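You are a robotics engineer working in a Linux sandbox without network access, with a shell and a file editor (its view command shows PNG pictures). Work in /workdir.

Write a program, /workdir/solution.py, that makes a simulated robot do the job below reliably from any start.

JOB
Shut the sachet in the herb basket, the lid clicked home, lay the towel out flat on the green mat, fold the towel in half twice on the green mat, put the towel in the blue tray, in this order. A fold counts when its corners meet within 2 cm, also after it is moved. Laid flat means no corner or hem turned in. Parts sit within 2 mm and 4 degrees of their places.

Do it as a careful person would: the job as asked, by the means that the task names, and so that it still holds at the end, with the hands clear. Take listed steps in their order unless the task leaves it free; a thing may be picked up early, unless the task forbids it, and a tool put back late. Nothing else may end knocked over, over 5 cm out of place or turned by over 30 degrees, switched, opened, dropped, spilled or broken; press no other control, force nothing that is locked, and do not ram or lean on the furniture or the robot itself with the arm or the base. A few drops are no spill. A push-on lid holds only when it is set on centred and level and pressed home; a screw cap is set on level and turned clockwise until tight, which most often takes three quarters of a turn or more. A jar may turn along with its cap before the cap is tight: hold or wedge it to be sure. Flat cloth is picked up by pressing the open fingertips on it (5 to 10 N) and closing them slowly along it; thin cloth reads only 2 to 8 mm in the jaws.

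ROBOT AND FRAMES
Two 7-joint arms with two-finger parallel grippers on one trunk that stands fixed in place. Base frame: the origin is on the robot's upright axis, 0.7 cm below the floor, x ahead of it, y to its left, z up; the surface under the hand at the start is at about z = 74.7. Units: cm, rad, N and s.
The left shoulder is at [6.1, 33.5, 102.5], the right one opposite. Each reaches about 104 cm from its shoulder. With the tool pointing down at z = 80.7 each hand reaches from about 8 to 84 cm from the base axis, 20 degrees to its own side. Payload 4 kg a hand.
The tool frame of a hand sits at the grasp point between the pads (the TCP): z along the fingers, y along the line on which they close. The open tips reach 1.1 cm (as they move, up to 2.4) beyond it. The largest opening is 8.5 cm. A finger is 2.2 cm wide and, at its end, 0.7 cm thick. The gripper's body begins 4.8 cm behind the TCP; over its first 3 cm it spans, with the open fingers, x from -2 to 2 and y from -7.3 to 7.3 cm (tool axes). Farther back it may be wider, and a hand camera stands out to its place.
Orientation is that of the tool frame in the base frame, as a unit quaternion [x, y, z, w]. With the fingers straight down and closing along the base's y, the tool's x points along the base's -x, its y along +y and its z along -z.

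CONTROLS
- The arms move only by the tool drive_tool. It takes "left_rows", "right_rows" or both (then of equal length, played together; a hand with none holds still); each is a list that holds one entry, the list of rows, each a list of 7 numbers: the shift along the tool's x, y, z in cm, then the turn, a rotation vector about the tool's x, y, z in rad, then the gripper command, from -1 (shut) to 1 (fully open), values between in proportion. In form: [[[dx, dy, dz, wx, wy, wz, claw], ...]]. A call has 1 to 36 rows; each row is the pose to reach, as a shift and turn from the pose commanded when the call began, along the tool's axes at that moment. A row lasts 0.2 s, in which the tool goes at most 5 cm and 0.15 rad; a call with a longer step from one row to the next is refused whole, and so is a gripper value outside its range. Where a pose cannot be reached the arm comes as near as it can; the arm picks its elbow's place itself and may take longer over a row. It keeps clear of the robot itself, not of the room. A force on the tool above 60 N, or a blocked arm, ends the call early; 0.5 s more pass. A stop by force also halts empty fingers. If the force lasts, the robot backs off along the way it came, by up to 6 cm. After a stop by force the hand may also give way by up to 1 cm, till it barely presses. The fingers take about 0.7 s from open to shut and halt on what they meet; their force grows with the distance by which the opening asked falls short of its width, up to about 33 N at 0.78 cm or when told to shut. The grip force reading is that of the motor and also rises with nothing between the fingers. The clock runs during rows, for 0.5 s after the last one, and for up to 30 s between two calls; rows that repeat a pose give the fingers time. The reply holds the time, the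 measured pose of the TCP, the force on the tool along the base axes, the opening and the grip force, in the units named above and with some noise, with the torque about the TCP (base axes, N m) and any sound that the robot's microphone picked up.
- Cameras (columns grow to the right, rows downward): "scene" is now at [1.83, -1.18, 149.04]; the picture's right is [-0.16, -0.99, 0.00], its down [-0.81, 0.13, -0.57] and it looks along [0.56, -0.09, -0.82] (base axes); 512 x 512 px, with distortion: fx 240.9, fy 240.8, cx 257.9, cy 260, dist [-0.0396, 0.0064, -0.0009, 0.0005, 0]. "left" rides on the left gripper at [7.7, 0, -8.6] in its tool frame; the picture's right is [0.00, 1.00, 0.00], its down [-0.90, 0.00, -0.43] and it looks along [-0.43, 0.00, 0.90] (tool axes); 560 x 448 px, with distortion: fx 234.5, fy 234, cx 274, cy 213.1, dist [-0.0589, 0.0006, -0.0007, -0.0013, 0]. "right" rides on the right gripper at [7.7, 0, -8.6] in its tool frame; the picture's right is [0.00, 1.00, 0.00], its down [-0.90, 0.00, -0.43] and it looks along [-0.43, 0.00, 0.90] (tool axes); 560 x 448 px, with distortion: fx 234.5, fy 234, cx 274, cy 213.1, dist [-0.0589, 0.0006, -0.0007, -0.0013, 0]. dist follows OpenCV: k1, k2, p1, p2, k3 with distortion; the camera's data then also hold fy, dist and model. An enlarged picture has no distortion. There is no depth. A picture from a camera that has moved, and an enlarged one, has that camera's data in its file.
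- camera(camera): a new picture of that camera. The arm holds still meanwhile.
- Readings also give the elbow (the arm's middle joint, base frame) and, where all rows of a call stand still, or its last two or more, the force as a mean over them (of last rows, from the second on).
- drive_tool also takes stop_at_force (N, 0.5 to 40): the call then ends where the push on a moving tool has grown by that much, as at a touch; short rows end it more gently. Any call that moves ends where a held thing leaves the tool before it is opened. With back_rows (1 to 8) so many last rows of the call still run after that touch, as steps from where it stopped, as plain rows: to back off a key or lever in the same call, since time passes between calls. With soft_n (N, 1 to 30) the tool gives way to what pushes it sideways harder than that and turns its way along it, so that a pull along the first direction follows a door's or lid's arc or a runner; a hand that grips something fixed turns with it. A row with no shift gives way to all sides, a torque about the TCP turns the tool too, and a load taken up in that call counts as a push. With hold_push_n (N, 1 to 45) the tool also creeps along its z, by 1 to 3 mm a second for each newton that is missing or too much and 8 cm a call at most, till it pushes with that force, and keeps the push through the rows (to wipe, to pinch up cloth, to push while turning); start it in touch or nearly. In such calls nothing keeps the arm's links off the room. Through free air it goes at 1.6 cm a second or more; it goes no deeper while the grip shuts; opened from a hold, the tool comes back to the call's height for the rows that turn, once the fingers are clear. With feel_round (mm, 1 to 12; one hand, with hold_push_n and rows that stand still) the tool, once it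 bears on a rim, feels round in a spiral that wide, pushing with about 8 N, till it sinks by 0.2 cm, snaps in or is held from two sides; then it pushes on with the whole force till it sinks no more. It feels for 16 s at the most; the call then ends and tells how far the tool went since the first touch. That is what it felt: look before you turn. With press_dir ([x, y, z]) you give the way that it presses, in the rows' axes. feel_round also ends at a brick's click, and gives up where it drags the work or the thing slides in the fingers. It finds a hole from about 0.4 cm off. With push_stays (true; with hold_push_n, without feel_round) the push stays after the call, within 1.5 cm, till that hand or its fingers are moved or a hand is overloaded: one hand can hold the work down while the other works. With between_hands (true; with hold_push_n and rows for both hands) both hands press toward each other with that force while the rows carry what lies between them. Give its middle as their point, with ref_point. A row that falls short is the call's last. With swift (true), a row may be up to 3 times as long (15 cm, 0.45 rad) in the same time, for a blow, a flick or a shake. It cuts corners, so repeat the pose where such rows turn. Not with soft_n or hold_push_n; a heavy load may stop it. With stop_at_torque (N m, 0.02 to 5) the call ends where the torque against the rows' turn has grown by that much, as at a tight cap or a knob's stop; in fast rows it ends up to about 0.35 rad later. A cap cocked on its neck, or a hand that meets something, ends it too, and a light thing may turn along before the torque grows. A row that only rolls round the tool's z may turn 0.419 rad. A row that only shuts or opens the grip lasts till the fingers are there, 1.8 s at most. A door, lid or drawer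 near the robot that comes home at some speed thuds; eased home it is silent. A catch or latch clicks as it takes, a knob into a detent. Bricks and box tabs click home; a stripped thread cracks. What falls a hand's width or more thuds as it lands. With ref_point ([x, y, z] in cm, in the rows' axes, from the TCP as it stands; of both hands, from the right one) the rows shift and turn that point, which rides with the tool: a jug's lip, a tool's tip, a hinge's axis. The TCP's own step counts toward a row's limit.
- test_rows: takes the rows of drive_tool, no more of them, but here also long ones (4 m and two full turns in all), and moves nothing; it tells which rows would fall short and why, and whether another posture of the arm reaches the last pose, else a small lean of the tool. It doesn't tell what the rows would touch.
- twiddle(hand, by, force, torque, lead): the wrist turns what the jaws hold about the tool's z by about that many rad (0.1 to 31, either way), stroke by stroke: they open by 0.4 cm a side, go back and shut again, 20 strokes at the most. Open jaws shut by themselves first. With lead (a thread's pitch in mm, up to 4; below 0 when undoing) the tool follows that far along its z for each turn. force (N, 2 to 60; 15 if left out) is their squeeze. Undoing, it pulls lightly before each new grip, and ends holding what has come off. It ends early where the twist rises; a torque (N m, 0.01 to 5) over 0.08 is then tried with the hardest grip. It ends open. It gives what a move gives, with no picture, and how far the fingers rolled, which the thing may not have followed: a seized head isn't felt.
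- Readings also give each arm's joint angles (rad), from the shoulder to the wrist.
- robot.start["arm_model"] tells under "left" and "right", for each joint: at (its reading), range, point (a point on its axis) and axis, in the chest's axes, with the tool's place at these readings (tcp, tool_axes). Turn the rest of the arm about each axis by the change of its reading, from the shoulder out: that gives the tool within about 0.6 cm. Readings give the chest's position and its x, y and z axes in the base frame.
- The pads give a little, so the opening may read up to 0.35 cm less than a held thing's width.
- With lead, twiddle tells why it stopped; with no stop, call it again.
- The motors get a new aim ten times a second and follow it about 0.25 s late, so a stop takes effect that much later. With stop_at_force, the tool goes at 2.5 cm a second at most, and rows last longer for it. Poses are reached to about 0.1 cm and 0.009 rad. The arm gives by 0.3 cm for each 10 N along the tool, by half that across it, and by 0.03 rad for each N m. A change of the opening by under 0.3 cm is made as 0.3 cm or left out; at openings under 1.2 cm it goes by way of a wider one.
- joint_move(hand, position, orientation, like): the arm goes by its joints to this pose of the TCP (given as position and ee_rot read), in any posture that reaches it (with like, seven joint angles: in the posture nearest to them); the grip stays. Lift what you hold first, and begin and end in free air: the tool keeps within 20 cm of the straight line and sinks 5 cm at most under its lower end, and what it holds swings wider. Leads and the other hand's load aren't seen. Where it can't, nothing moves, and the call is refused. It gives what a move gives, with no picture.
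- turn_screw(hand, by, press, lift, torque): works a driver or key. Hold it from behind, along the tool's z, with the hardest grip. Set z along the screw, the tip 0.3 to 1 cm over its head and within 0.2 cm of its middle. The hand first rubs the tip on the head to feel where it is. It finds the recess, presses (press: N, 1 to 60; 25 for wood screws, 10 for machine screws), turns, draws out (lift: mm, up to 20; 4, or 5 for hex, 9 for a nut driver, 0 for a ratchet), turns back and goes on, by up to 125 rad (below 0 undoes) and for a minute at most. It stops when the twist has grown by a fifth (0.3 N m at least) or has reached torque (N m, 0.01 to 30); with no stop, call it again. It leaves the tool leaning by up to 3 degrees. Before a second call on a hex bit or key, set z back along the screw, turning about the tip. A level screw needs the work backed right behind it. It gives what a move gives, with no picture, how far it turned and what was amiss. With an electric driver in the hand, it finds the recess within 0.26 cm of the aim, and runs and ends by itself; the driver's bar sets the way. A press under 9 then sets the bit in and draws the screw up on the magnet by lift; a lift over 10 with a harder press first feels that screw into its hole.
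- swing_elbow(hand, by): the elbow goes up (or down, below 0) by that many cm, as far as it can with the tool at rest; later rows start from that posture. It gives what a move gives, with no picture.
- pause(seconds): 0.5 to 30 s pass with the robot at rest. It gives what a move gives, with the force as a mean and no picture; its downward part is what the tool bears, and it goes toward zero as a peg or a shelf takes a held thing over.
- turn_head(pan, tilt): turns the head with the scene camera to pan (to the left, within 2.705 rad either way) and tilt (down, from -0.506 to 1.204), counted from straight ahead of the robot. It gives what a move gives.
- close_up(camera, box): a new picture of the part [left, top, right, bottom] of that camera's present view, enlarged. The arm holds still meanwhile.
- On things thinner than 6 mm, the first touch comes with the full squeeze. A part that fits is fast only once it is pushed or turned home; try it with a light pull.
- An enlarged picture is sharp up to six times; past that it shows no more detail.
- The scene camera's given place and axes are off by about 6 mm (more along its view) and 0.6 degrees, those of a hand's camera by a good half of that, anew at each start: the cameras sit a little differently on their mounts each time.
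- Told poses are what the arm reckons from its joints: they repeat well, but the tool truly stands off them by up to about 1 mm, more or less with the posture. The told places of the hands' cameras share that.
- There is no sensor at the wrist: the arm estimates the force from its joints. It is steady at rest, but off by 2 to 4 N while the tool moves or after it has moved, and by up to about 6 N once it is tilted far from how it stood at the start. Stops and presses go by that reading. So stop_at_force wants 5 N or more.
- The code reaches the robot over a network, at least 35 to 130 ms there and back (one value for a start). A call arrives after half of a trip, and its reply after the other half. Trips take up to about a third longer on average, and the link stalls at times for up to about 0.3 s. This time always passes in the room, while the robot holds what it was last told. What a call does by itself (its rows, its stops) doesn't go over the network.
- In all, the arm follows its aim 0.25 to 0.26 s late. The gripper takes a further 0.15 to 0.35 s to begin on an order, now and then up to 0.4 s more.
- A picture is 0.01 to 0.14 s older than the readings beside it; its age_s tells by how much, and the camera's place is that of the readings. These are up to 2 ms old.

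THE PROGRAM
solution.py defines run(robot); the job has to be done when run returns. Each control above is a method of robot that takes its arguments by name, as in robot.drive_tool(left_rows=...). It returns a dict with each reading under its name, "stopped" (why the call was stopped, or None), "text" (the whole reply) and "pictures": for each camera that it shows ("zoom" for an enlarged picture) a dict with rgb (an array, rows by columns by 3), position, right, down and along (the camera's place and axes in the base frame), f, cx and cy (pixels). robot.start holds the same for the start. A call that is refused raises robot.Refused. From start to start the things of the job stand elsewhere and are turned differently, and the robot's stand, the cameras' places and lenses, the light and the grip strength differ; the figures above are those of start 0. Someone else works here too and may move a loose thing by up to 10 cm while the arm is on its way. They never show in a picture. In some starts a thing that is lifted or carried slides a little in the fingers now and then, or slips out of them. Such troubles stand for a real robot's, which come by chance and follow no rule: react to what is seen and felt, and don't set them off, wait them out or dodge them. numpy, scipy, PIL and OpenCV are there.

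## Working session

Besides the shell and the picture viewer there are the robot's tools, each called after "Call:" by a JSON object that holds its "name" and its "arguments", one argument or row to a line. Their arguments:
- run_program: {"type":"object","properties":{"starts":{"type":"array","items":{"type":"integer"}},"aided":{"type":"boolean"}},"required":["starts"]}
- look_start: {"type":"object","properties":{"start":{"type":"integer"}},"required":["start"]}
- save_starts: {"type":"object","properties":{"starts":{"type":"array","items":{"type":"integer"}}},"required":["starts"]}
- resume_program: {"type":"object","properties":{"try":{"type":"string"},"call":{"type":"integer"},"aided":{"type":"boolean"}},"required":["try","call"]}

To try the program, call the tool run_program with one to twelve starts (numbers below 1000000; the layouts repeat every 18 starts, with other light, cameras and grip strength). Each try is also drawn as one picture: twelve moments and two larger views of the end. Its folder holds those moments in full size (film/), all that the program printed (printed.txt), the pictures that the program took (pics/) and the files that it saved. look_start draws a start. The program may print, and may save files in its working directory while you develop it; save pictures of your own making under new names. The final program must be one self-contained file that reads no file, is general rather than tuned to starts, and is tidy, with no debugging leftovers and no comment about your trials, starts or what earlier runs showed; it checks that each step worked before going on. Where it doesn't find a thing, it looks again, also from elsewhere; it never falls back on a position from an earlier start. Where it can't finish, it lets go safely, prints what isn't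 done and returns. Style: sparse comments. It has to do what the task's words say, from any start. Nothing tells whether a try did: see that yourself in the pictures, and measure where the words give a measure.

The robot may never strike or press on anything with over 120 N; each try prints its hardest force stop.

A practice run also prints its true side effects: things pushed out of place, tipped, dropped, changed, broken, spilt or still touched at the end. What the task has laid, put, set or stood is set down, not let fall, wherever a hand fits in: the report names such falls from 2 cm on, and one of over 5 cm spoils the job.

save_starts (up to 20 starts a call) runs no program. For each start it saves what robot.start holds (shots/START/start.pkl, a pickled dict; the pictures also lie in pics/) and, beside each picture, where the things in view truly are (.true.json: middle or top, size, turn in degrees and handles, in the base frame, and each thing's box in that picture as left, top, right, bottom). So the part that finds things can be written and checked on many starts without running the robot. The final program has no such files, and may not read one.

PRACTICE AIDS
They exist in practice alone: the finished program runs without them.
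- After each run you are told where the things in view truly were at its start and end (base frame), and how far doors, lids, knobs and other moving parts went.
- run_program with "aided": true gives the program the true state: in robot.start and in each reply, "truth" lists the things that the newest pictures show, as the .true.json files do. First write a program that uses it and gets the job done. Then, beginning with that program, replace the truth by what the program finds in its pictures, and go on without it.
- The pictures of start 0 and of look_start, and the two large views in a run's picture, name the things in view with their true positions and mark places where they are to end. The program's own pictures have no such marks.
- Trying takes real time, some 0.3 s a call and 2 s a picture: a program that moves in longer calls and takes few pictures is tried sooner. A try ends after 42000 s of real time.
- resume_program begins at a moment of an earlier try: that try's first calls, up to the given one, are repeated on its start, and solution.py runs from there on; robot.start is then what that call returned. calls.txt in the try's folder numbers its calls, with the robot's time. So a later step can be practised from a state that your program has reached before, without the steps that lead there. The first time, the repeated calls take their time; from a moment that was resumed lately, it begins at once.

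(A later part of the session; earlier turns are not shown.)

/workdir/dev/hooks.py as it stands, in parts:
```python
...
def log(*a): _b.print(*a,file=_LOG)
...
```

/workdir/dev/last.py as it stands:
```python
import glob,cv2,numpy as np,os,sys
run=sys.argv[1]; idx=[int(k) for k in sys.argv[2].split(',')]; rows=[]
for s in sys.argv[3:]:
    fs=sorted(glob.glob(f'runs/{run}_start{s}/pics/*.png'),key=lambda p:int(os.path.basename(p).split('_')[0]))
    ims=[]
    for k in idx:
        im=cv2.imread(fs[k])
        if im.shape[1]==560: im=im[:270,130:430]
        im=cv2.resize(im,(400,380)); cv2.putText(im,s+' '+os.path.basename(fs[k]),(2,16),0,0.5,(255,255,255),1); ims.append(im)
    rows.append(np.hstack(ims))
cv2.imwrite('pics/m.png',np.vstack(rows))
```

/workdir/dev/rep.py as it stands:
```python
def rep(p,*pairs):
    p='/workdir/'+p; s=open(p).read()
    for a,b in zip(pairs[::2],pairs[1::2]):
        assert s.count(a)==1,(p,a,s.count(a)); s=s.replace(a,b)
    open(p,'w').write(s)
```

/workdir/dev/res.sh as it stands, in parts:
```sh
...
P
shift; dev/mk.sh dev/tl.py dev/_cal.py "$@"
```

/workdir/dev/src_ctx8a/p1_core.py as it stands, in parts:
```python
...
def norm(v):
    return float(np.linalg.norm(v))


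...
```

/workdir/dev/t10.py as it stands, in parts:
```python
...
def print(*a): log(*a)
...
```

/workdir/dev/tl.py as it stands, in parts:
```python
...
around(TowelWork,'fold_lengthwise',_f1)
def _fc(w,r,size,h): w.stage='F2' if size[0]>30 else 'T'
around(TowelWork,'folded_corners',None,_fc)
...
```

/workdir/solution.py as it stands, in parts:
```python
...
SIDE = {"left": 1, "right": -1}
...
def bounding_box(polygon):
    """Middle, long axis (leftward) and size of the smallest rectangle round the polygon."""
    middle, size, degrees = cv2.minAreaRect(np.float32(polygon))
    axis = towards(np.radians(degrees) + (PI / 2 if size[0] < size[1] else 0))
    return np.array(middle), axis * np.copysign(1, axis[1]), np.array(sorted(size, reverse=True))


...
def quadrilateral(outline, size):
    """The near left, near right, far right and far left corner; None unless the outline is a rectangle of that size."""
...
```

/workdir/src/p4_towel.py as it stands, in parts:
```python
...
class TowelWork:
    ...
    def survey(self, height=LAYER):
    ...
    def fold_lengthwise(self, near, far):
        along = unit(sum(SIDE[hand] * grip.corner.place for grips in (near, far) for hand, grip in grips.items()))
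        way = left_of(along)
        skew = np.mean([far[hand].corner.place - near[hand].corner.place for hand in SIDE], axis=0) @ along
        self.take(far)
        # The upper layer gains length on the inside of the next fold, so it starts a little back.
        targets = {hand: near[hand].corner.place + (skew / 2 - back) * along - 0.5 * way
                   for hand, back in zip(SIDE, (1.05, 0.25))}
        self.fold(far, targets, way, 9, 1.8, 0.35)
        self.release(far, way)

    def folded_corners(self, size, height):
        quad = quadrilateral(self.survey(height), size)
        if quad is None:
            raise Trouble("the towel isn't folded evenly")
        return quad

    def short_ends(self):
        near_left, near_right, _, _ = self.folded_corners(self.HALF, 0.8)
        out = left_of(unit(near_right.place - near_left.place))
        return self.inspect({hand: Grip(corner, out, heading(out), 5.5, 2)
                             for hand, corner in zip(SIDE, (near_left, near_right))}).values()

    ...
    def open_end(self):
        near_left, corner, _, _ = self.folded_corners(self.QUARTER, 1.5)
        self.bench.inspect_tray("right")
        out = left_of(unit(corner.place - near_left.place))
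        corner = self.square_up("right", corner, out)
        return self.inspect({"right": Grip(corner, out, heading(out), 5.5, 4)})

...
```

```bash
cd /workdir && grep -m1 -B16 -A12 '^K ' runs/069_start74/log.txt | grep -v -E 'camera|close_up' | cut -c1-190; grep -m1 -B3 'out of reach' runs/069_start73/log.txt | cut -c1-260;  grep -A3 -m1 '>> F1' runs/069_start73/log.txt | cut -c1-260; cat > /tmp/s.py <<'EOF'
import glob,re,numpy as np
np.set_printoptions(precision=2,suppress=True,linewidth=200)
R=[]
for f in sorted(glob.glob('runs/06[489]_*/log.txt')+glob.glob('runs/05[23]_*/log.txt')):
    F1=None
    for l in open(f):
        v=[float(x) for x in re.findall(r'-?\d+\.\d*',l)]
        if l.startswith('>> F1'): F1=v
        if l.startswith('>> F2'): F2=v
        if l.startswith('>> T') and F1: R.append([F1[0],F1[3],F1[-1],F2[0],F2[-1],v[0],v[9],v[-1],v[-2]]); F1=None
R=np.array(R); print('Lout Rout W1 Sout W2 TSout Tmax W3 L3'); print(np.corrcoef(R.T)); print(R.mean(0),R.std(0)); print(R[R[:,6]>1.95])
EOF
python3 /tmp/s.py
```

```text
#104 t=223.0 | L [41.96, 27.07, 77.58] F[-0.65, -1.3, -0.26] o=5.0 g=0.1 | R [38.17, -8.72, 77.58] F[1.83, 0.49, 1.93] o=5.0 g=0.0
#105 t=224.1 | L [40.93, 27.19, 80.09] F[-0.1, -0.8, -2.1] o=5.0 g=0.1 | R [37.21, -8.62, 80.07] F[2.3, -1.0, 0.4] o=5.0 g=0.1
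#106 t=228.7 | L [33.0, 49.94, 104.11] F[-1.0, -0.6, -1.3] o=8.53 g=0.0 | R [33.16, -49.97, 103.85] F[1.2, -0.5, -0.9] o=8.53 g=0.1
>> open 1.0 top 1.1 area 1.0 true [38.86 29.   39.62 29.49]
#109 t=233.7 | L [39.16, 22.63, 85.24] F[0.7, -0.4, 0.9] o=5.0 g=0.1 | R [34.41, -16.33, 85.5] F[2.6, -1.5, 1.6] o=4.96 g=0.1
corner left 0 err [-0.13 -0.15] prior [ 0.11 -0.31] h 0.3 flaw 0.3
corner right 3 err [-0.1 -0.4] prior [-0.08 -0.71] h 0.4 flaw 0.5
#112 t=239.5 | L [68.74, 19.27, 85.38] F[0.0, -0.5, 0.5] o=4.96 g=0.0 | R [65.41, -8.09, 85.33] F[0.3, -1.7, 2.2] o=4.96 g=0.0
corner left 1 err [ 0.05 -0.08] prior [ 0.92 -0.37] h 1.1 flaw 0.4
corner right 2 err [ 0.01 -0.01] prior [ 0.09 -0.56] h 0.3 flaw 0.5
K [0, 3, 2, 1]
#115 t=241.4 | L [67.75, 23.89, 79.18] F[-0.6, 0.0, -0.6] o=4.22 g=0.2 | R [63.99, -11.64, 79.17] F[3.3, -2.0, 0.5] o=4.15 g=0.0
#116 t=243.6 | L [67.8, 23.86, 76.72] F[-0.9, -1.2, 5.3] o=4.22 g=0.6
#117 t=246.0 | R [64.03, -11.72, 76.75] F[1.3, -2.3, 3.0] o=4.15 g=0.0 stopped in row 8 (right hand): FORCE
#118 t=248.2 | L [66.65, 24.03, 76.92] F[1.9, -0.2, 3.7] o=1.39 g=0.5 | R [63.02, -11.46, 76.89] F[2.5, -0.5, 1.6] o=1.39 g=0.1
#119 t=253.9 | L [66.56, 24.02, 77.02] F[-0.6, -0.86, 3.65] o=0.44 g=32.3 | R [62.92, -11.44, 76.85] F[1.16, -0.62, 1.95] o=0.54 g=4.6
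>> o 0.44 0.54
#120 t=258.0 | L [41.46, 25.72, 77.92] F[-0.9, -1.2, -1.4] o=0.41 g=31.3 | R [38.2, -7.98, 78.27] F[1.4, 0.3, 1.8] o=0.24 g=32.2
#121 t=259.6 | L [41.47, 25.73, 77.94] F[-0.6, -0.43, -1.07] o=5.0 g=0.1 | R [38.21, -7.93, 78.27] F[0.83, -0.01, 1.53] o=5.03 g=0.0
#122 t=260.9 | L [40.47, 25.88, 80.42] F[-0.6, -0.9, -1.1] o=5.0 g=0.1 | R [37.81, -7.34, 80.43] F[3.0, -0.8, -1.3] o=5.03 g=0.0
#123 t=265.4 | L [33.03, 49.84, 104.16] F[-0.4, -0.6, -0.7] o=8.33 g=0.0 | R [33.01, -49.95, 104.12] F[2.9, 0.5, 0.0] o=8.53 g=0.1
#73 t=155.3 | L [48.87, 11.02, 76.47] F[-1.52, -0.5, 4.12] o=0.31 g=26.9
#74 t=157.9 | L [50.81, 18.82, 100.95] F[-2.1, -0.9, 0.6] o=0.28 g=26.6
#75 t=163.7 | L [50.56, -0.54, 127.02] F[-1.3, 1.4, -1.4] o=0.25 g=26.7
#76 t=164.4 | L [50.73, 1.03, 125.68] F[-0.8, 0.1, -0.9] o=0.25 g=26.5 left hand out of reach, approached as far as the arm can: row 1 (row 1: joint 6 at its end (1 is at the shoulder); short by 0.9 cm and 0.035 rad)
>> F1 (-0.1 1.2 0.6)(0.6 0.1 1.2) top 2.1 [40.4 15.3]
#159 t=358.4 | L [33.29, 44.95, 84.93] F[0.9, -0.7, -0.8] o=4.93 g=0.1 | R [21.83, 7.5, 84.99] F[-1.0, 0.1, -0.3] o=4.99 g=0.0
#160 camera left ([[39.5, 41.9, 74.7], [39.9, 43.0, 74.1], [28.3, 5.5, 74.3], [28.8, 5.2, 75.5]], 0.51, 75.9)
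corner left 1 err [-0.18  0.44] prior [-0.72  0.16] h 0.3 flaw 0.8
Lout Rout W1 Sout W2 TSout Tmax W3 L3
[[ 1.    0.18  0.32  0.38  0.09  0.3   0.35  0.09  0.01]
 [ 0.18  1.    0.48  0.73  0.14  0.58  0.38  0.31 -0.05]
 [ 0.32  0.48  1.    0.71  0.63  0.66  0.42  0.48  0.17]
 [ 0.38  0.73  0.71  1.    0.39  0.85  0.51  0.37 -0.04]
 [ 0.09  0.14  0.63  0.39  1.    0.36  0.28  0.55  0.27]
 [ 0.3   0.58  0.66  0.85  0.36  1.    0.47  0.27  0.18]
 [ 0.35  0.38  0.42  0.51  0.28  0.47  1.    0.27  0.34]
 [ 0.09  0.31  0.48  0.37  0.55  0.27  0.27  1.   -0.06]
 [ 0.01 -0.05  0.17 -0.04  0.27  0.18  0.34 -0.06  1.  ]]
[ 0.13  0.79 15.51  0.44 16.02  0.58  1.56 15.83 20.83] [0.66 0.53 0.37 0.53 0.44 0.62 0.4  0.51 0.63]
[[ 0.4  1.2 15.8  0.6 16.3  0.9  2.1 15.9 21.5]
 [ 1.2  2.5 16.6  2.6 16.5  3.1  3.1 16.3 20.7]
 [ 1.4  2.2 16.4  2.3 16.7  2.2  3.  16.6 21.3]
 [ 0.6  1.5 16.4  1.5 17.   1.8  2.3 16.2 22.1]
 [ 0.5  1.6 15.5  0.9 15.9  1.1  2.2 15.7 21. ]
 [ 0.3  0.  15.1  0.  15.6  0.4  2.  15.5 21.7]
 [-0.5  0.6 15.3  0.2 16.1  0.3  2.1 15.7 21.4]
 [ 0.5  0.3 15.3  0.2 16.7  0.1  2.2 16.  21.3]
 [ 1.7  1.8 16.8  1.7 16.8  2.   2.5 16.8 21.3]]
```

```bash
cd /workdir && cat >> /tmp/s.py <<'EOF'
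print(sorted((r[2],r[6]) for r in R.tolist())[-10:])
EOF
python3 /tmp/s.py | tail -1; cat > /tmp/e.py <<'EOF'
from rep import rep
rep('src/p4_towel.py',
'''(skew / 2 - back) * along - 0.5 * way
                   for hand, back in zip(SIDE, (1.05, 0.25))}''','''(skew / 2 - back) * along - short * way
                   for hand, back, short in (("left", 1.2, 0.5), ("right", 0.35, 0.25))}''',
'''    def folded_corners(self, size, height):
        quad = quadrilateral(self.survey(height), size)
        if quad is None:
''','''    def folded_corners(self, size, height, spare_width):
        outline = self.survey(height)
        quad = quadrilateral(outline, size)
        if quad is None or bounding_box(outline)[2][1] > size[1] + spare_width:
''',
'self.folded_corners(self.HALF, 0.8)','self.folded_corners(self.HALF, 0.8, 0.65)',
'self.folded_corners(self.QUARTER, 1.5)','self.folded_corners(self.QUARTER, 1.5, 1.8)')
rep('dev/tl.py','def _fc(w,r,size,h):','def _fc(w,r,size,*a):')
EOF
PYTHONPATH=dev python3 /tmp/e.py; cat src/p*.py > solution.py; python3 dev/lint.py; cp solution.py dev/final_v2.py; wc -l solution.py; awk 'length>125' solution.py | wc -l; cat dev/fin.py
```

```text
[(15.9, 1.6), (15.9, 1.6), (16.0, 1.6), (16.1, 1.5), (16.2, 1.5), (16.3, 1.7), (16.4, 2.3), (16.4, 3.0), (16.6, 3.1), (16.8, 2.5)]
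1195 solution.py
1
import sys; sys.path.insert(0,'/workdir/dev')
from corn import *
Z={36:73.3,37:74,38:73.6,39:73.6,41:73.1,42:73,43:74.2,44:74.9,45:73.7,46:73.3,47:74.4}
for d in sorted(glob.glob('runs/05[34]_*')):
    s=int(d.split('start')[1])
    if s==40: continue
    z=Z.get(s) or float(re.search(r'^z ([\d.]+)',open(d+'/log.txt').read(),re.M).group(1))
    fs=sorted(glob.glob(d+'/pics/*zoom.png'),key=lambda p:int(os.path.basename(p).split('_')[0]))
    f=fs[-1 if s in Z else -2]
    o=find_towel(View(loadpic(f)),z+2,BIG); b=bounding_box(o)
    print(d[5:],b[2].round(1),round(area(o)/b[2].prod(),2),quadrilateral(o,TowelWork.QUARTER) is not None,round(max(-depth_in(o,p) for p in rectangle(*b)),1),end=' || ')
print()
for s in (36,43,38,46,45):
    fs=sorted(glob.glob(f'runs/054_start{s}/pics/*left.png'),key=lambda p:int(os.path.basename(p).split('_')[0]))
    v=View(loadpic(fs[-1])); o=find_towel(v,Z[s]+0.45,BIG)
    print(s,[(c.place.round(1),round(c.flaw,1)) for c in corners_of(o) if 20<v.project(at(c.place,Z[s]))[1] and v.project(at(c.place,Z[s]))[0]<450])
```

Call:
{"name": "run_program", "arguments": {
  "starts": [100,101,102,103,104,105,106,107,108,109,110,111]
}}

```text
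start 100: the program ran to its end; ended at 864 s after 393 calls; force stops 0; side effects: none; picture: runs/070_start100/film.png
truly, at the start (base frame, cm): herb sachet middle [68.1, -17.1, 75.1], turned -79.0 degrees; basket lid middle [66.4, -9.5, 74.8], turned -79.0 degrees; towel middle [49.7, 31.7, 75.3], its own corners [[61.1, 35.8, 73.4], [57.0, 25.4, 73.4], [54.9, 27.5, 75.1], [44.2, 45.5, 73.4]], 26% lying open; green mat top [67.7, 10.6, 73.1], turned -79.0 degrees; return tray top [55.3, -19.4, 73.5], turned -79.0 degrees; blue tray middle [55.3, -19.4, 74.8], turned -79.0 degrees; herb basket middle [69.8, -24.3, 75.7], turned -79.0 degrees
truly, at the end (base frame, cm): basket lid middle [70.1, -24.3, 78.4], turned -78.0 degrees; towel middle [52.0, -16.3, 74.7], its own corners [[40.9, -11.9, 74.9], [40.9, -12.2, 75.5], [41.7, -12.4, 73.8], [40.9, -12.9, 74.2]], 26% lying open; green mat top [67.7, 10.6, 73.1], turned -79.0 degrees; return tray top [55.3, -19.4, 73.5], turned -79.0 degrees
the towel isn't folded evenly; trying again
the towel isn't folded evenly; trying again
the towel isn't folded evenly; trying again

start 101: the program ran to its end; ended at 312 s after 157 calls; force stops 0; side effects: none; picture: runs/070_start101/film.png
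truly, at the start (base frame, cm): herb sachet middle [51.7, -45.1, 76.0], turned -167.0 degrees; basket lid middle [59.3, -43.2, 75.7], turned -167.0 degrees; towel middle [46.3, 14.5, 76.2], its own corners [[56.4, 17.2, 76.1], [52.5, 8.0, 74.2], [53.3, 10.6, 75.1], [37.1, 27.1, 74.3]], 24% lying open; green mat top [61.7, -6.3, 74.0], turned -86.0 degrees; return tray top [49.1, -32.3, 74.4], turned -167.0 degrees; blue tray middle [49.1, -32.3, 75.7], turned -167.0 degrees; herb basket middle [44.5, -46.9, 76.6], turned -167.0 degrees
truly, at the end (base frame, cm): basket lid middle [46.0, -46.5, 79.3], turned -175.0 degrees; towel middle [47.1, -28.8, 75.5], its own corners [[42.5, -39.8, 74.9], [42.3, -38.8, 74.6], [41.7, -38.2, 76.8], [42.8, -40.2, 75.3]], 26% lying open; green mat top [61.7, -6.3, 74.0], turned -86.0 degrees; return tray top [49.1, -32.3, 74.4], turned -167.0 degrees; herb basket middle [46.0, -46.5, 76.6], turned -169.0 degrees; blue tray middle [49.1, -32.3, 75.7], turned -167.0 degrees
the lid isn't in the fingers; trying again

start 102: the program ran to its end; ended at 387 s after 193 calls; force stops 0; side effects: none; picture: runs/070_start102/film.png
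truly, at the start (base frame, cm): herb sachet middle [56.0, -35.3, 75.2], turned -88.0 degrees; basket lid middle [55.6, -27.5, 75.0], turned -88.0 degrees; towel middle [43.4, 17.4, 75.4], its own corners [[55.0, 16.8, 73.5], [48.9, 9.2, 73.5], [47.0, 11.0, 75.6], [42.7, 30.1, 73.5]], 27% lying open; green mat top [60.1, -7.9, 73.2], turned -88.0 degrees; return tray top [43.0, -35.5, 73.6], turned -88.0 degrees; blue tray middle [43.0, -35.5, 75.0], turned -88.0 degrees; herb basket middle [56.5, -42.7, 75.8], turned -88.0 degrees
truly, at the end (base frame, cm): basket lid middle [56.7, -42.7, 78.6], turned -87.0 degrees; towel middle [40.5, -31.5, 74.8], its own corners [[30.8, -25.0, 74.6], [30.9, -25.6, 73.9], [31.2, -26.3, 76.0], [29.8, -25.5, 74.6]], 26% lying open; green mat top [60.1, -7.9, 73.2], turned -88.0 degrees; return tray top [43.0, -35.5, 73.6], turned -88.0 degrees; blue tray middle [43.0, -35.5, 75.0], turned -88.0 degrees; herb basket middle [56.7, -42.7, 75.8], turned -88.0 degrees

start 103: the program ran to its end; ended at 638 s after 304 calls; force stops 0; side effects: none; picture: runs/070_start103/film.png
truly, at the start (base frame, cm): herb sachet middle [68.4, -33.6, 75.4], turned -80.0 degrees; basket lid middle [66.8, -26.0, 75.1], turned -80.0 degrees; towel middle [50.2, 15.4, 75.5], its own corners [[62.0, 16.5, 73.7], [57.1, 8.3, 73.7], [53.9, 9.2, 75.0], [47.0, 27.8, 73.7]], 28% lying open; green mat top [68.5, -5.8, 73.4], turned -80.0 degrees; return tray top [55.6, -35.6, 73.8], turned -80.0 degrees; blue tray middle [55.6, -35.6, 75.1], turned -80.0 degrees; herb basket middle [69.9, -40.8, 76.0], turned -80.0 degrees
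truly, at the end (base frame, cm): basket lid middle [70.2, -40.9, 78.7], turned -79.0 degrees; towel middle [53.0, -32.5, 75.0], its own corners [[42.4, -27.7, 74.1], [42.1, -28.5, 74.5], [42.3, -27.9, 75.0], [42.4, -27.4, 75.7]], 26% lying open; green mat top [68.5, -5.8, 73.4], turned -80.0 degrees; return tray top [55.6, -35.6, 73.8], turned -80.0 degrees; blue tray middle [55.6, -35.6, 75.1], turned -80.0 degrees
the sachet isn't in the fingers; trying again

start 104: the program ran to its end; ended at 365 s after 186 calls; force stops 0; side effects: none; picture: runs/070_start104/film.png
truly, at the start (base frame, cm): herb sachet middle [60.2, -30.2, 75.7], turned -85.0 degrees; basket lid middle [59.3, -22.4, 75.5], turned -85.0 degrees; towel middle [38.9, 26.6, 75.9], its own corners [[48.9, 31.5, 77.1], [45.5, 20.4, 74.0], [45.3, 23.4, 75.5], [30.2, 37.5, 74.2]], 26% lying open; green mat top [62.9, -2.5, 73.7], turned -85.0 degrees; return tray top [47.2, -31.0, 74.1], turned -85.0 degrees; blue tray middle [47.2, -31.0, 75.5], turned -85.0 degrees; herb basket middle [61.0, -37.5, 76.3], turned -85.0 degrees
truly, at the end (base frame, cm): basket lid middle [61.2, -37.6, 79.1], turned -83.0 degrees; towel middle [45.0, -27.3, 75.4], its own corners [[35.7, -21.1, 74.4], [34.7, -22.0, 74.5], [34.8, -21.9, 75.2], [34.6, -21.9, 75.9]], 26% lying open; green mat top [62.9, -2.5, 73.7], turned -85.0 degrees; return tray top [47.2, -31.0, 74.1], turned -85.0 degrees; blue tray middle [47.2, -31.0, 75.5], turned -85.0 degrees; herb basket middle [61.2, -37.6, 76.3], turned -85.0 degrees
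the lid isn't in the fingers; trying again
a move ended early: out of reach; trying again

start 105: the program ran to its end; ended at 322 s after 164 calls; force stops 0; side effects: none; picture: runs/070_start105/film.png
truly, at the start (base frame, cm): herb sachet middle [35.4, -50.6, 75.2], turned 122.0 degrees; basket lid middle [39.7, -57.1, 74.9], turned 122.0 degrees; towel middle [50.2, 9.6, 75.3], its own corners [[61.2, 8.2, 73.5], [55.7, 1.6, 73.5], [52.6, 2.2, 74.7], [49.3, 23.2, 73.5]], 27% lying open; green mat top [62.4, -17.6, 73.2], turned -92.0 degrees; return tray top [46.6, -44.0, 73.6], turned 122.0 degrees; blue tray middle [46.6, -44.0, 74.9], turned 122.0 degrees; herb basket middle [31.3, -44.4, 75.8], turned 122.0 degrees; knurled nut middle [56.2, -91.0, 82.3], turned -92.0 degrees; torn diaphragm middle [67.4, -85.7, 74.2], turned -92.0 degrees
truly, at the end (base frame, cm): basket lid middle [31.4, -44.3, 78.6], turned 122.0 degrees; towel middle [50.0, -44.7, 74.9], its own corners [[38.9, -43.0, 76.1], [38.5, -43.3, 74.8], [38.8, -44.0, 74.5], [38.0, -43.4, 73.9]], 26% lying open; green mat top [62.4, -17.6, 73.2], turned -92.0 degrees; return tray top [46.6, -44.0, 73.6], turned 122.0 degrees; herb basket middle [31.4, -44.3, 75.8], turned 122.0 degrees; blue tray middle [46.6, -44.0, 74.9], turned 122.0 degrees

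start 106: the program ran to its end; ended at 405 s after 203 calls; force stops 0; side effects: none; picture: runs/070_start106/film.png
truly, at the start (base frame, cm): herb sachet middle [72.4, -42.7, 76.7], turned -99.0 degrees; basket lid middle [73.4, -34.9, 76.5], turned -99.0 degrees; towel middle [41.6, 22.2, 77.0], its own corners [[52.9, 23.0, 75.6], [48.4, 14.9, 75.0], [45.6, 15.9, 76.7], [39.1, 34.5, 75.3]], 26% lying open; green mat top [68.4, -7.0, 74.7], turned -81.0 degrees; return tray top [59.6, -40.4, 75.1], turned -99.0 degrees
truly, at the end (base frame, cm): basket lid middle [71.7, -50.1, 80.1], turned -99.0 degrees; towel middle [57.1, -38.0, 76.4], its own corners [[65.6, -46.1, 75.7], [64.3, -46.2, 75.4], [63.6, -46.7, 77.4], [65.7, -46.0, 76.3]], 26% lying open; green mat top [68.4, -7.0, 74.7], turned -81.0 degrees; return tray top [59.6, -40.4, 75.1], turned -99.0 degrees; blue tray middle [59.6, -40.4, 76.5], turned -99.0 degrees
the sachet isn't in the fingers; trying again
the towel isn't in the fingers; trying again

start 107: the program ran to its end; ended at 651 s after 320 calls; force stops 0; side effects: none; picture: runs/070_start107/film.png
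truly, at the start (base frame, cm): herb sachet middle [58.0, -36.5, 76.4], turned -94.0 degrees; basket lid middle [58.3, -28.7, 76.1], turned -94.0 degrees; towel middle [49.4, 24.0, 76.6], its own corners [[59.6, 21.3, 74.7], [54.1, 15.3, 74.7], [52.5, 17.2, 77.9], [48.8, 38.1, 74.7]], 27% lying open; green mat top [65.0, -9.7, 74.4], turned -94.0 degrees; return tray top [45.0, -35.3, 74.8], turned -94.0 degrees; blue tray middle [45.0, -35.3, 76.1], turned -94.0 degrees; herb basket middle [57.6, -43.9, 77.0], turned -94.0 degrees
truly, at the end (base frame, cm): basket lid middle [57.9, -43.9, 79.7], turned -94.0 degrees; towel middle [41.6, -32.8, 76.0], its own corners [[51.0, -39.7, 76.2], [49.8, -40.3, 77.0], [49.9, -40.1, 75.1], [51.0, -40.0, 75.2]], 26% lying open; green mat top [65.0, -9.7, 74.4], turned -94.0 degrees; return tray top [45.0, -35.3, 74.8], turned -94.0 degrees; blue tray middle [45.0, -35.3, 76.1], turned -94.0 degrees; herb basket middle [57.9, -43.9, 77.0], turned -94.0 degrees
a layer of the towel slipped out; trying again
the towel isn't where it was; trying again

start 108: the program ran to its end; ended at 357 s after 177 calls; force stops 0; side effects: none; picture: runs/070_start108/film.png
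truly, at the start (base frame, cm): herb sachet middle [60.9, -36.9, 75.9], turned -93.0 degrees; basket lid middle [61.1, -29.1, 75.6], turned -93.0 degrees; towel middle [52.4, 12.3, 76.3], its own corners [[62.6, 17.8, 76.9], [58.8, 6.2, 74.2], [58.5, 8.3, 74.8], [40.7, 23.3, 74.2]], 26% lying open; green mat top [67.2, -9.8, 73.9], turned -93.0 degrees; return tray top [48.0, -36.0, 74.3], turned -93.0 degrees; blue tray middle [48.0, -36.0, 75.6], turned -93.0 degrees; herb basket middle [60.8, -44.3, 76.5], turned -93.0 degrees
truly, at the end (base frame, cm): basket lid middle [61.3, -44.4, 79.2], turned -83.0 degrees; towel middle [45.5, -34.5, 75.4], its own corners [[54.6, -41.3, 77.0], [55.1, -41.1, 75.6], [54.9, -40.7, 75.2], [54.2, -41.4, 74.6]], 26% lying open; green mat top [67.2, -9.8, 73.9], turned -93.0 degrees; return tray top [48.0, -36.0, 74.3], turned -93.0 degrees; blue tray middle [48.0, -36.0, 75.6], turned -93.0 degrees; herb basket middle [61.3, -44.4, 76.5], turned -93.0 degrees
the sachet isn't in the fingers; trying again

start 109: the program ran to its end; ended at 436 s after 210 calls; force stops 0; side effects: none; picture: runs/070_start109/film.png
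truly, at the start (base frame, cm): herb sachet middle [33.9, -28.2, 76.0], turned 101.0 degrees; basket lid middle [35.7, -35.8, 75.8], turned 101.0 degrees; towel middle [43.0, 25.1, 76.1], its own corners [[53.8, 22.5, 74.4], [47.9, 16.4, 74.3], [45.1, 18.1, 75.8], [43.7, 36.5, 74.3]], 27% lying open; green mat top [61.9, -2.4, 74.0], turned -92.0 degrees; return tray top [46.7, -25.9, 74.4], turned 101.0 degrees; herb basket middle [32.3, -21.0, 76.6], turned 101.0 degrees; blue tray middle [46.7, -25.9, 75.8], turned 101.0 degrees
truly, at the end (base frame, cm): basket lid middle [32.3, -20.8, 79.4], turned 101.0 degrees; towel middle [50.5, -27.5, 75.6], its own corners [[40.6, -21.9, 76.8], [39.8, -22.2, 75.3], [39.8, -22.7, 74.8], [41.0, -22.4, 74.7]], 26% lying open; green mat top [61.9, -2.4, 74.0], turned -92.0 degrees; return tray top [46.7, -25.9, 74.4], turned 101.0 degrees; herb basket middle [32.3, -20.8, 76.6], turned 103.0 degrees; blue tray middle [46.7, -25.9, 75.8], turned 101.0 degrees; pump head middle [54.7, -80.0, 80.8], turned -92.0 degrees
a move ended early: out of reach; trying again
a move ended early: out of reach; trying again

start 110: the program ran to its end; ended at 335 s after 168 calls; force stops 0; side effects: none; picture: runs/070_start110/film.png
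truly, at the start (base frame, cm): herb sachet middle [55.7, -39.2, 76.6], turned -91.0 degrees; basket lid middle [55.6, -31.4, 76.4], turned -91.0 degrees; towel middle [41.4, 19.9, 76.8], its own corners [[53.0, 18.3, 75.0], [46.6, 11.0, 74.9], [43.9, 13.1, 77.5], [40.5, 34.1, 74.9]], 27% lying open; green mat top [61.2, -12.0, 74.6], turned -91.0 degrees; return tray top [42.7, -38.6, 75.0], turned -91.0 degrees; herb basket middle [55.7, -46.6, 77.2], turned -91.0 degrees; blue tray middle [42.7, -38.6, 76.4], turned -91.0 degrees
truly, at the end (base frame, cm): basket lid middle [56.0, -46.8, 80.0], turned -91.0 degrees; towel middle [39.7, -36.3, 76.2], its own corners [[46.8, -44.5, 77.3], [49.4, -43.0, 76.3], [49.0, -43.4, 75.8], [48.2, -42.9, 75.3]], 26% lying open; green mat top [61.2, -12.0, 74.6], turned -91.0 degrees; return tray top [42.7, -38.7, 75.0], turned -91.0 degrees; blue tray middle [42.7, -38.7, 76.4], turned -91.0 degrees; herb basket middle [56.0, -46.8, 77.2], turned -91.0 degrees

start 111: the program ran to its end; ended at 352 s after 167 calls; force stops 0; side effects: none; picture: runs/070_start111/film.png
truly, at the start (base frame, cm): herb sachet middle [73.7, -30.9, 76.1], turned -76.0 degrees; basket lid middle [71.6, -23.4, 75.8], turned -76.0 degrees; towel middle [51.8, 21.3, 76.2], its own corners [[63.2, 22.2, 74.4], [58.4, 14.3, 74.4], [55.8, 15.3, 76.0], [49.5, 33.4, 74.4]], 27% lying open; green mat top [71.9, -3.2, 74.1], turned -76.0 degrees; return tray top [61.0, -33.8, 74.5], turned -76.0 degrees
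truly, at the end (base frame, cm): basket lid middle [76.5, -37.9, 79.4], turned -76.0 degrees; towel middle [58.4, -30.1, 75.6], its own corners [[48.0, -25.8, 77.0], [47.5, -26.0, 75.7], [47.2, -25.8, 75.0], [48.3, -25.9, 74.7]], 26% lying open; green mat top [71.9, -3.2, 74.1], turned -76.0 degrees; return tray top [61.1, -33.8, 74.5], turned -76.0 degrees; blue tray middle [61.1, -33.8, 75.8], turned -76.0 degrees
```

```bash
cd /workdir && cat > dev/sp.py <<'EOF'
import sys,ast,numpy as np
for l in sys.stdin:
    n,c=l.split(' ',1); C=np.array(ast.literal_eval(c)); C=C[np.argsort(C[:,2])][:,:2]
    D=np.linalg.norm(C[:,None]-C,axis=2); i,j=np.unravel_index(D.argmax(),D.shape)
    print(n,'max %.2f'%D.max(),'layers',i,j,'| fold pairs %.2f'%max(D[0,1],D[2,3],D[0,3],D[1,2]))
EOF
python3 dev/sp.py <<'EOF'
100 [[40.9, -11.9, 74.9], [40.9, -12.2, 75.5], [41.7, -12.4, 73.8], [40.9, -12.9, 74.2]]
101 [[42.5, -39.8, 74.9], [42.3, -38.8, 74.6], [41.7, -38.2, 76.8], [42.8, -40.2, 75.3]]
102 [[30.8, -25.0, 74.6], [30.9, -25.6, 73.9], [31.2, -26.3, 76.0], [29.8, -25.5, 74.6]]
103 [[42.4, -27.7, 74.1], [42.1, -28.5, 74.5], [42.3, -27.9, 75.0], [42.4, -27.4, 75.7]]
104 [[35.7, -21.1, 74.4], [34.7, -22.0, 74.5], [34.8, -21.9, 75.2], [34.6, -21.9, 75.9]]
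105 [[38.9, -43.0, 76.1], [38.5, -43.3, 74.8], [38.8, -44.0, 74.5], [38.0, -43.4, 73.9]]
106 [[65.6, -46.1, 75.7], [64.3, -46.2, 75.4], [63.6, -46.7, 77.4], [65.7, -46.0, 76.3]]
107 [[51.0, -39.7, 76.2], [49.8, -40.3, 77.0], [49.9, -40.1, 75.1], [51.0, -40.0, 75.2]]
108 [[54.6, -41.3, 77.0], [55.1, -41.1, 75.6], [54.9, -40.7, 75.2], [54.2, -41.4, 74.6]]
109 [[40.6, -21.9, 76.8], [39.8, -22.2, 75.3], [39.8, -22.7, 74.8], [41.0, -22.4, 74.7]]
110 [[46.8, -44.5, 77.3], [49.4, -43.0, 76.3], [49.0, -43.4, 75.8], [48.2, -42.9, 75.3]]
111 [[48.0, -25.8, 77.0], [47.5, -26.0, 75.7], [47.2, -25.8, 75.0], [48.3, -25.9, 74.7]]
EOF
python3 dev/last.py 070 -4,-3,-1 101 106 110
```

```text
100 max 1.00 layers 1 2 | fold pairs 1.00
101 max 2.28 layers 2 3 | fold pairs 2.28
102 max 1.61 layers 2 3 | fold pairs 1.61
103 max 1.14 layers 1 3 | fold pairs 0.85
104 max 1.36 layers 0 3 | fold pairs 1.36
105 max 1.00 layers 1 3 | fold pairs 1.00
106 max 2.21 layers 2 3 | fold pairs 2.21
107 max 1.34 layers 2 3 | fold pairs 1.34
108 max 0.99 layers 0 1 | fold pairs 0.99
109 max 1.24 layers 0 1 | fold pairs 1.24
110 max 3.00 layers 2 3 | fold pairs 3.00
111 max 1.10 layers 0 1 | fold pairs 1.10
```

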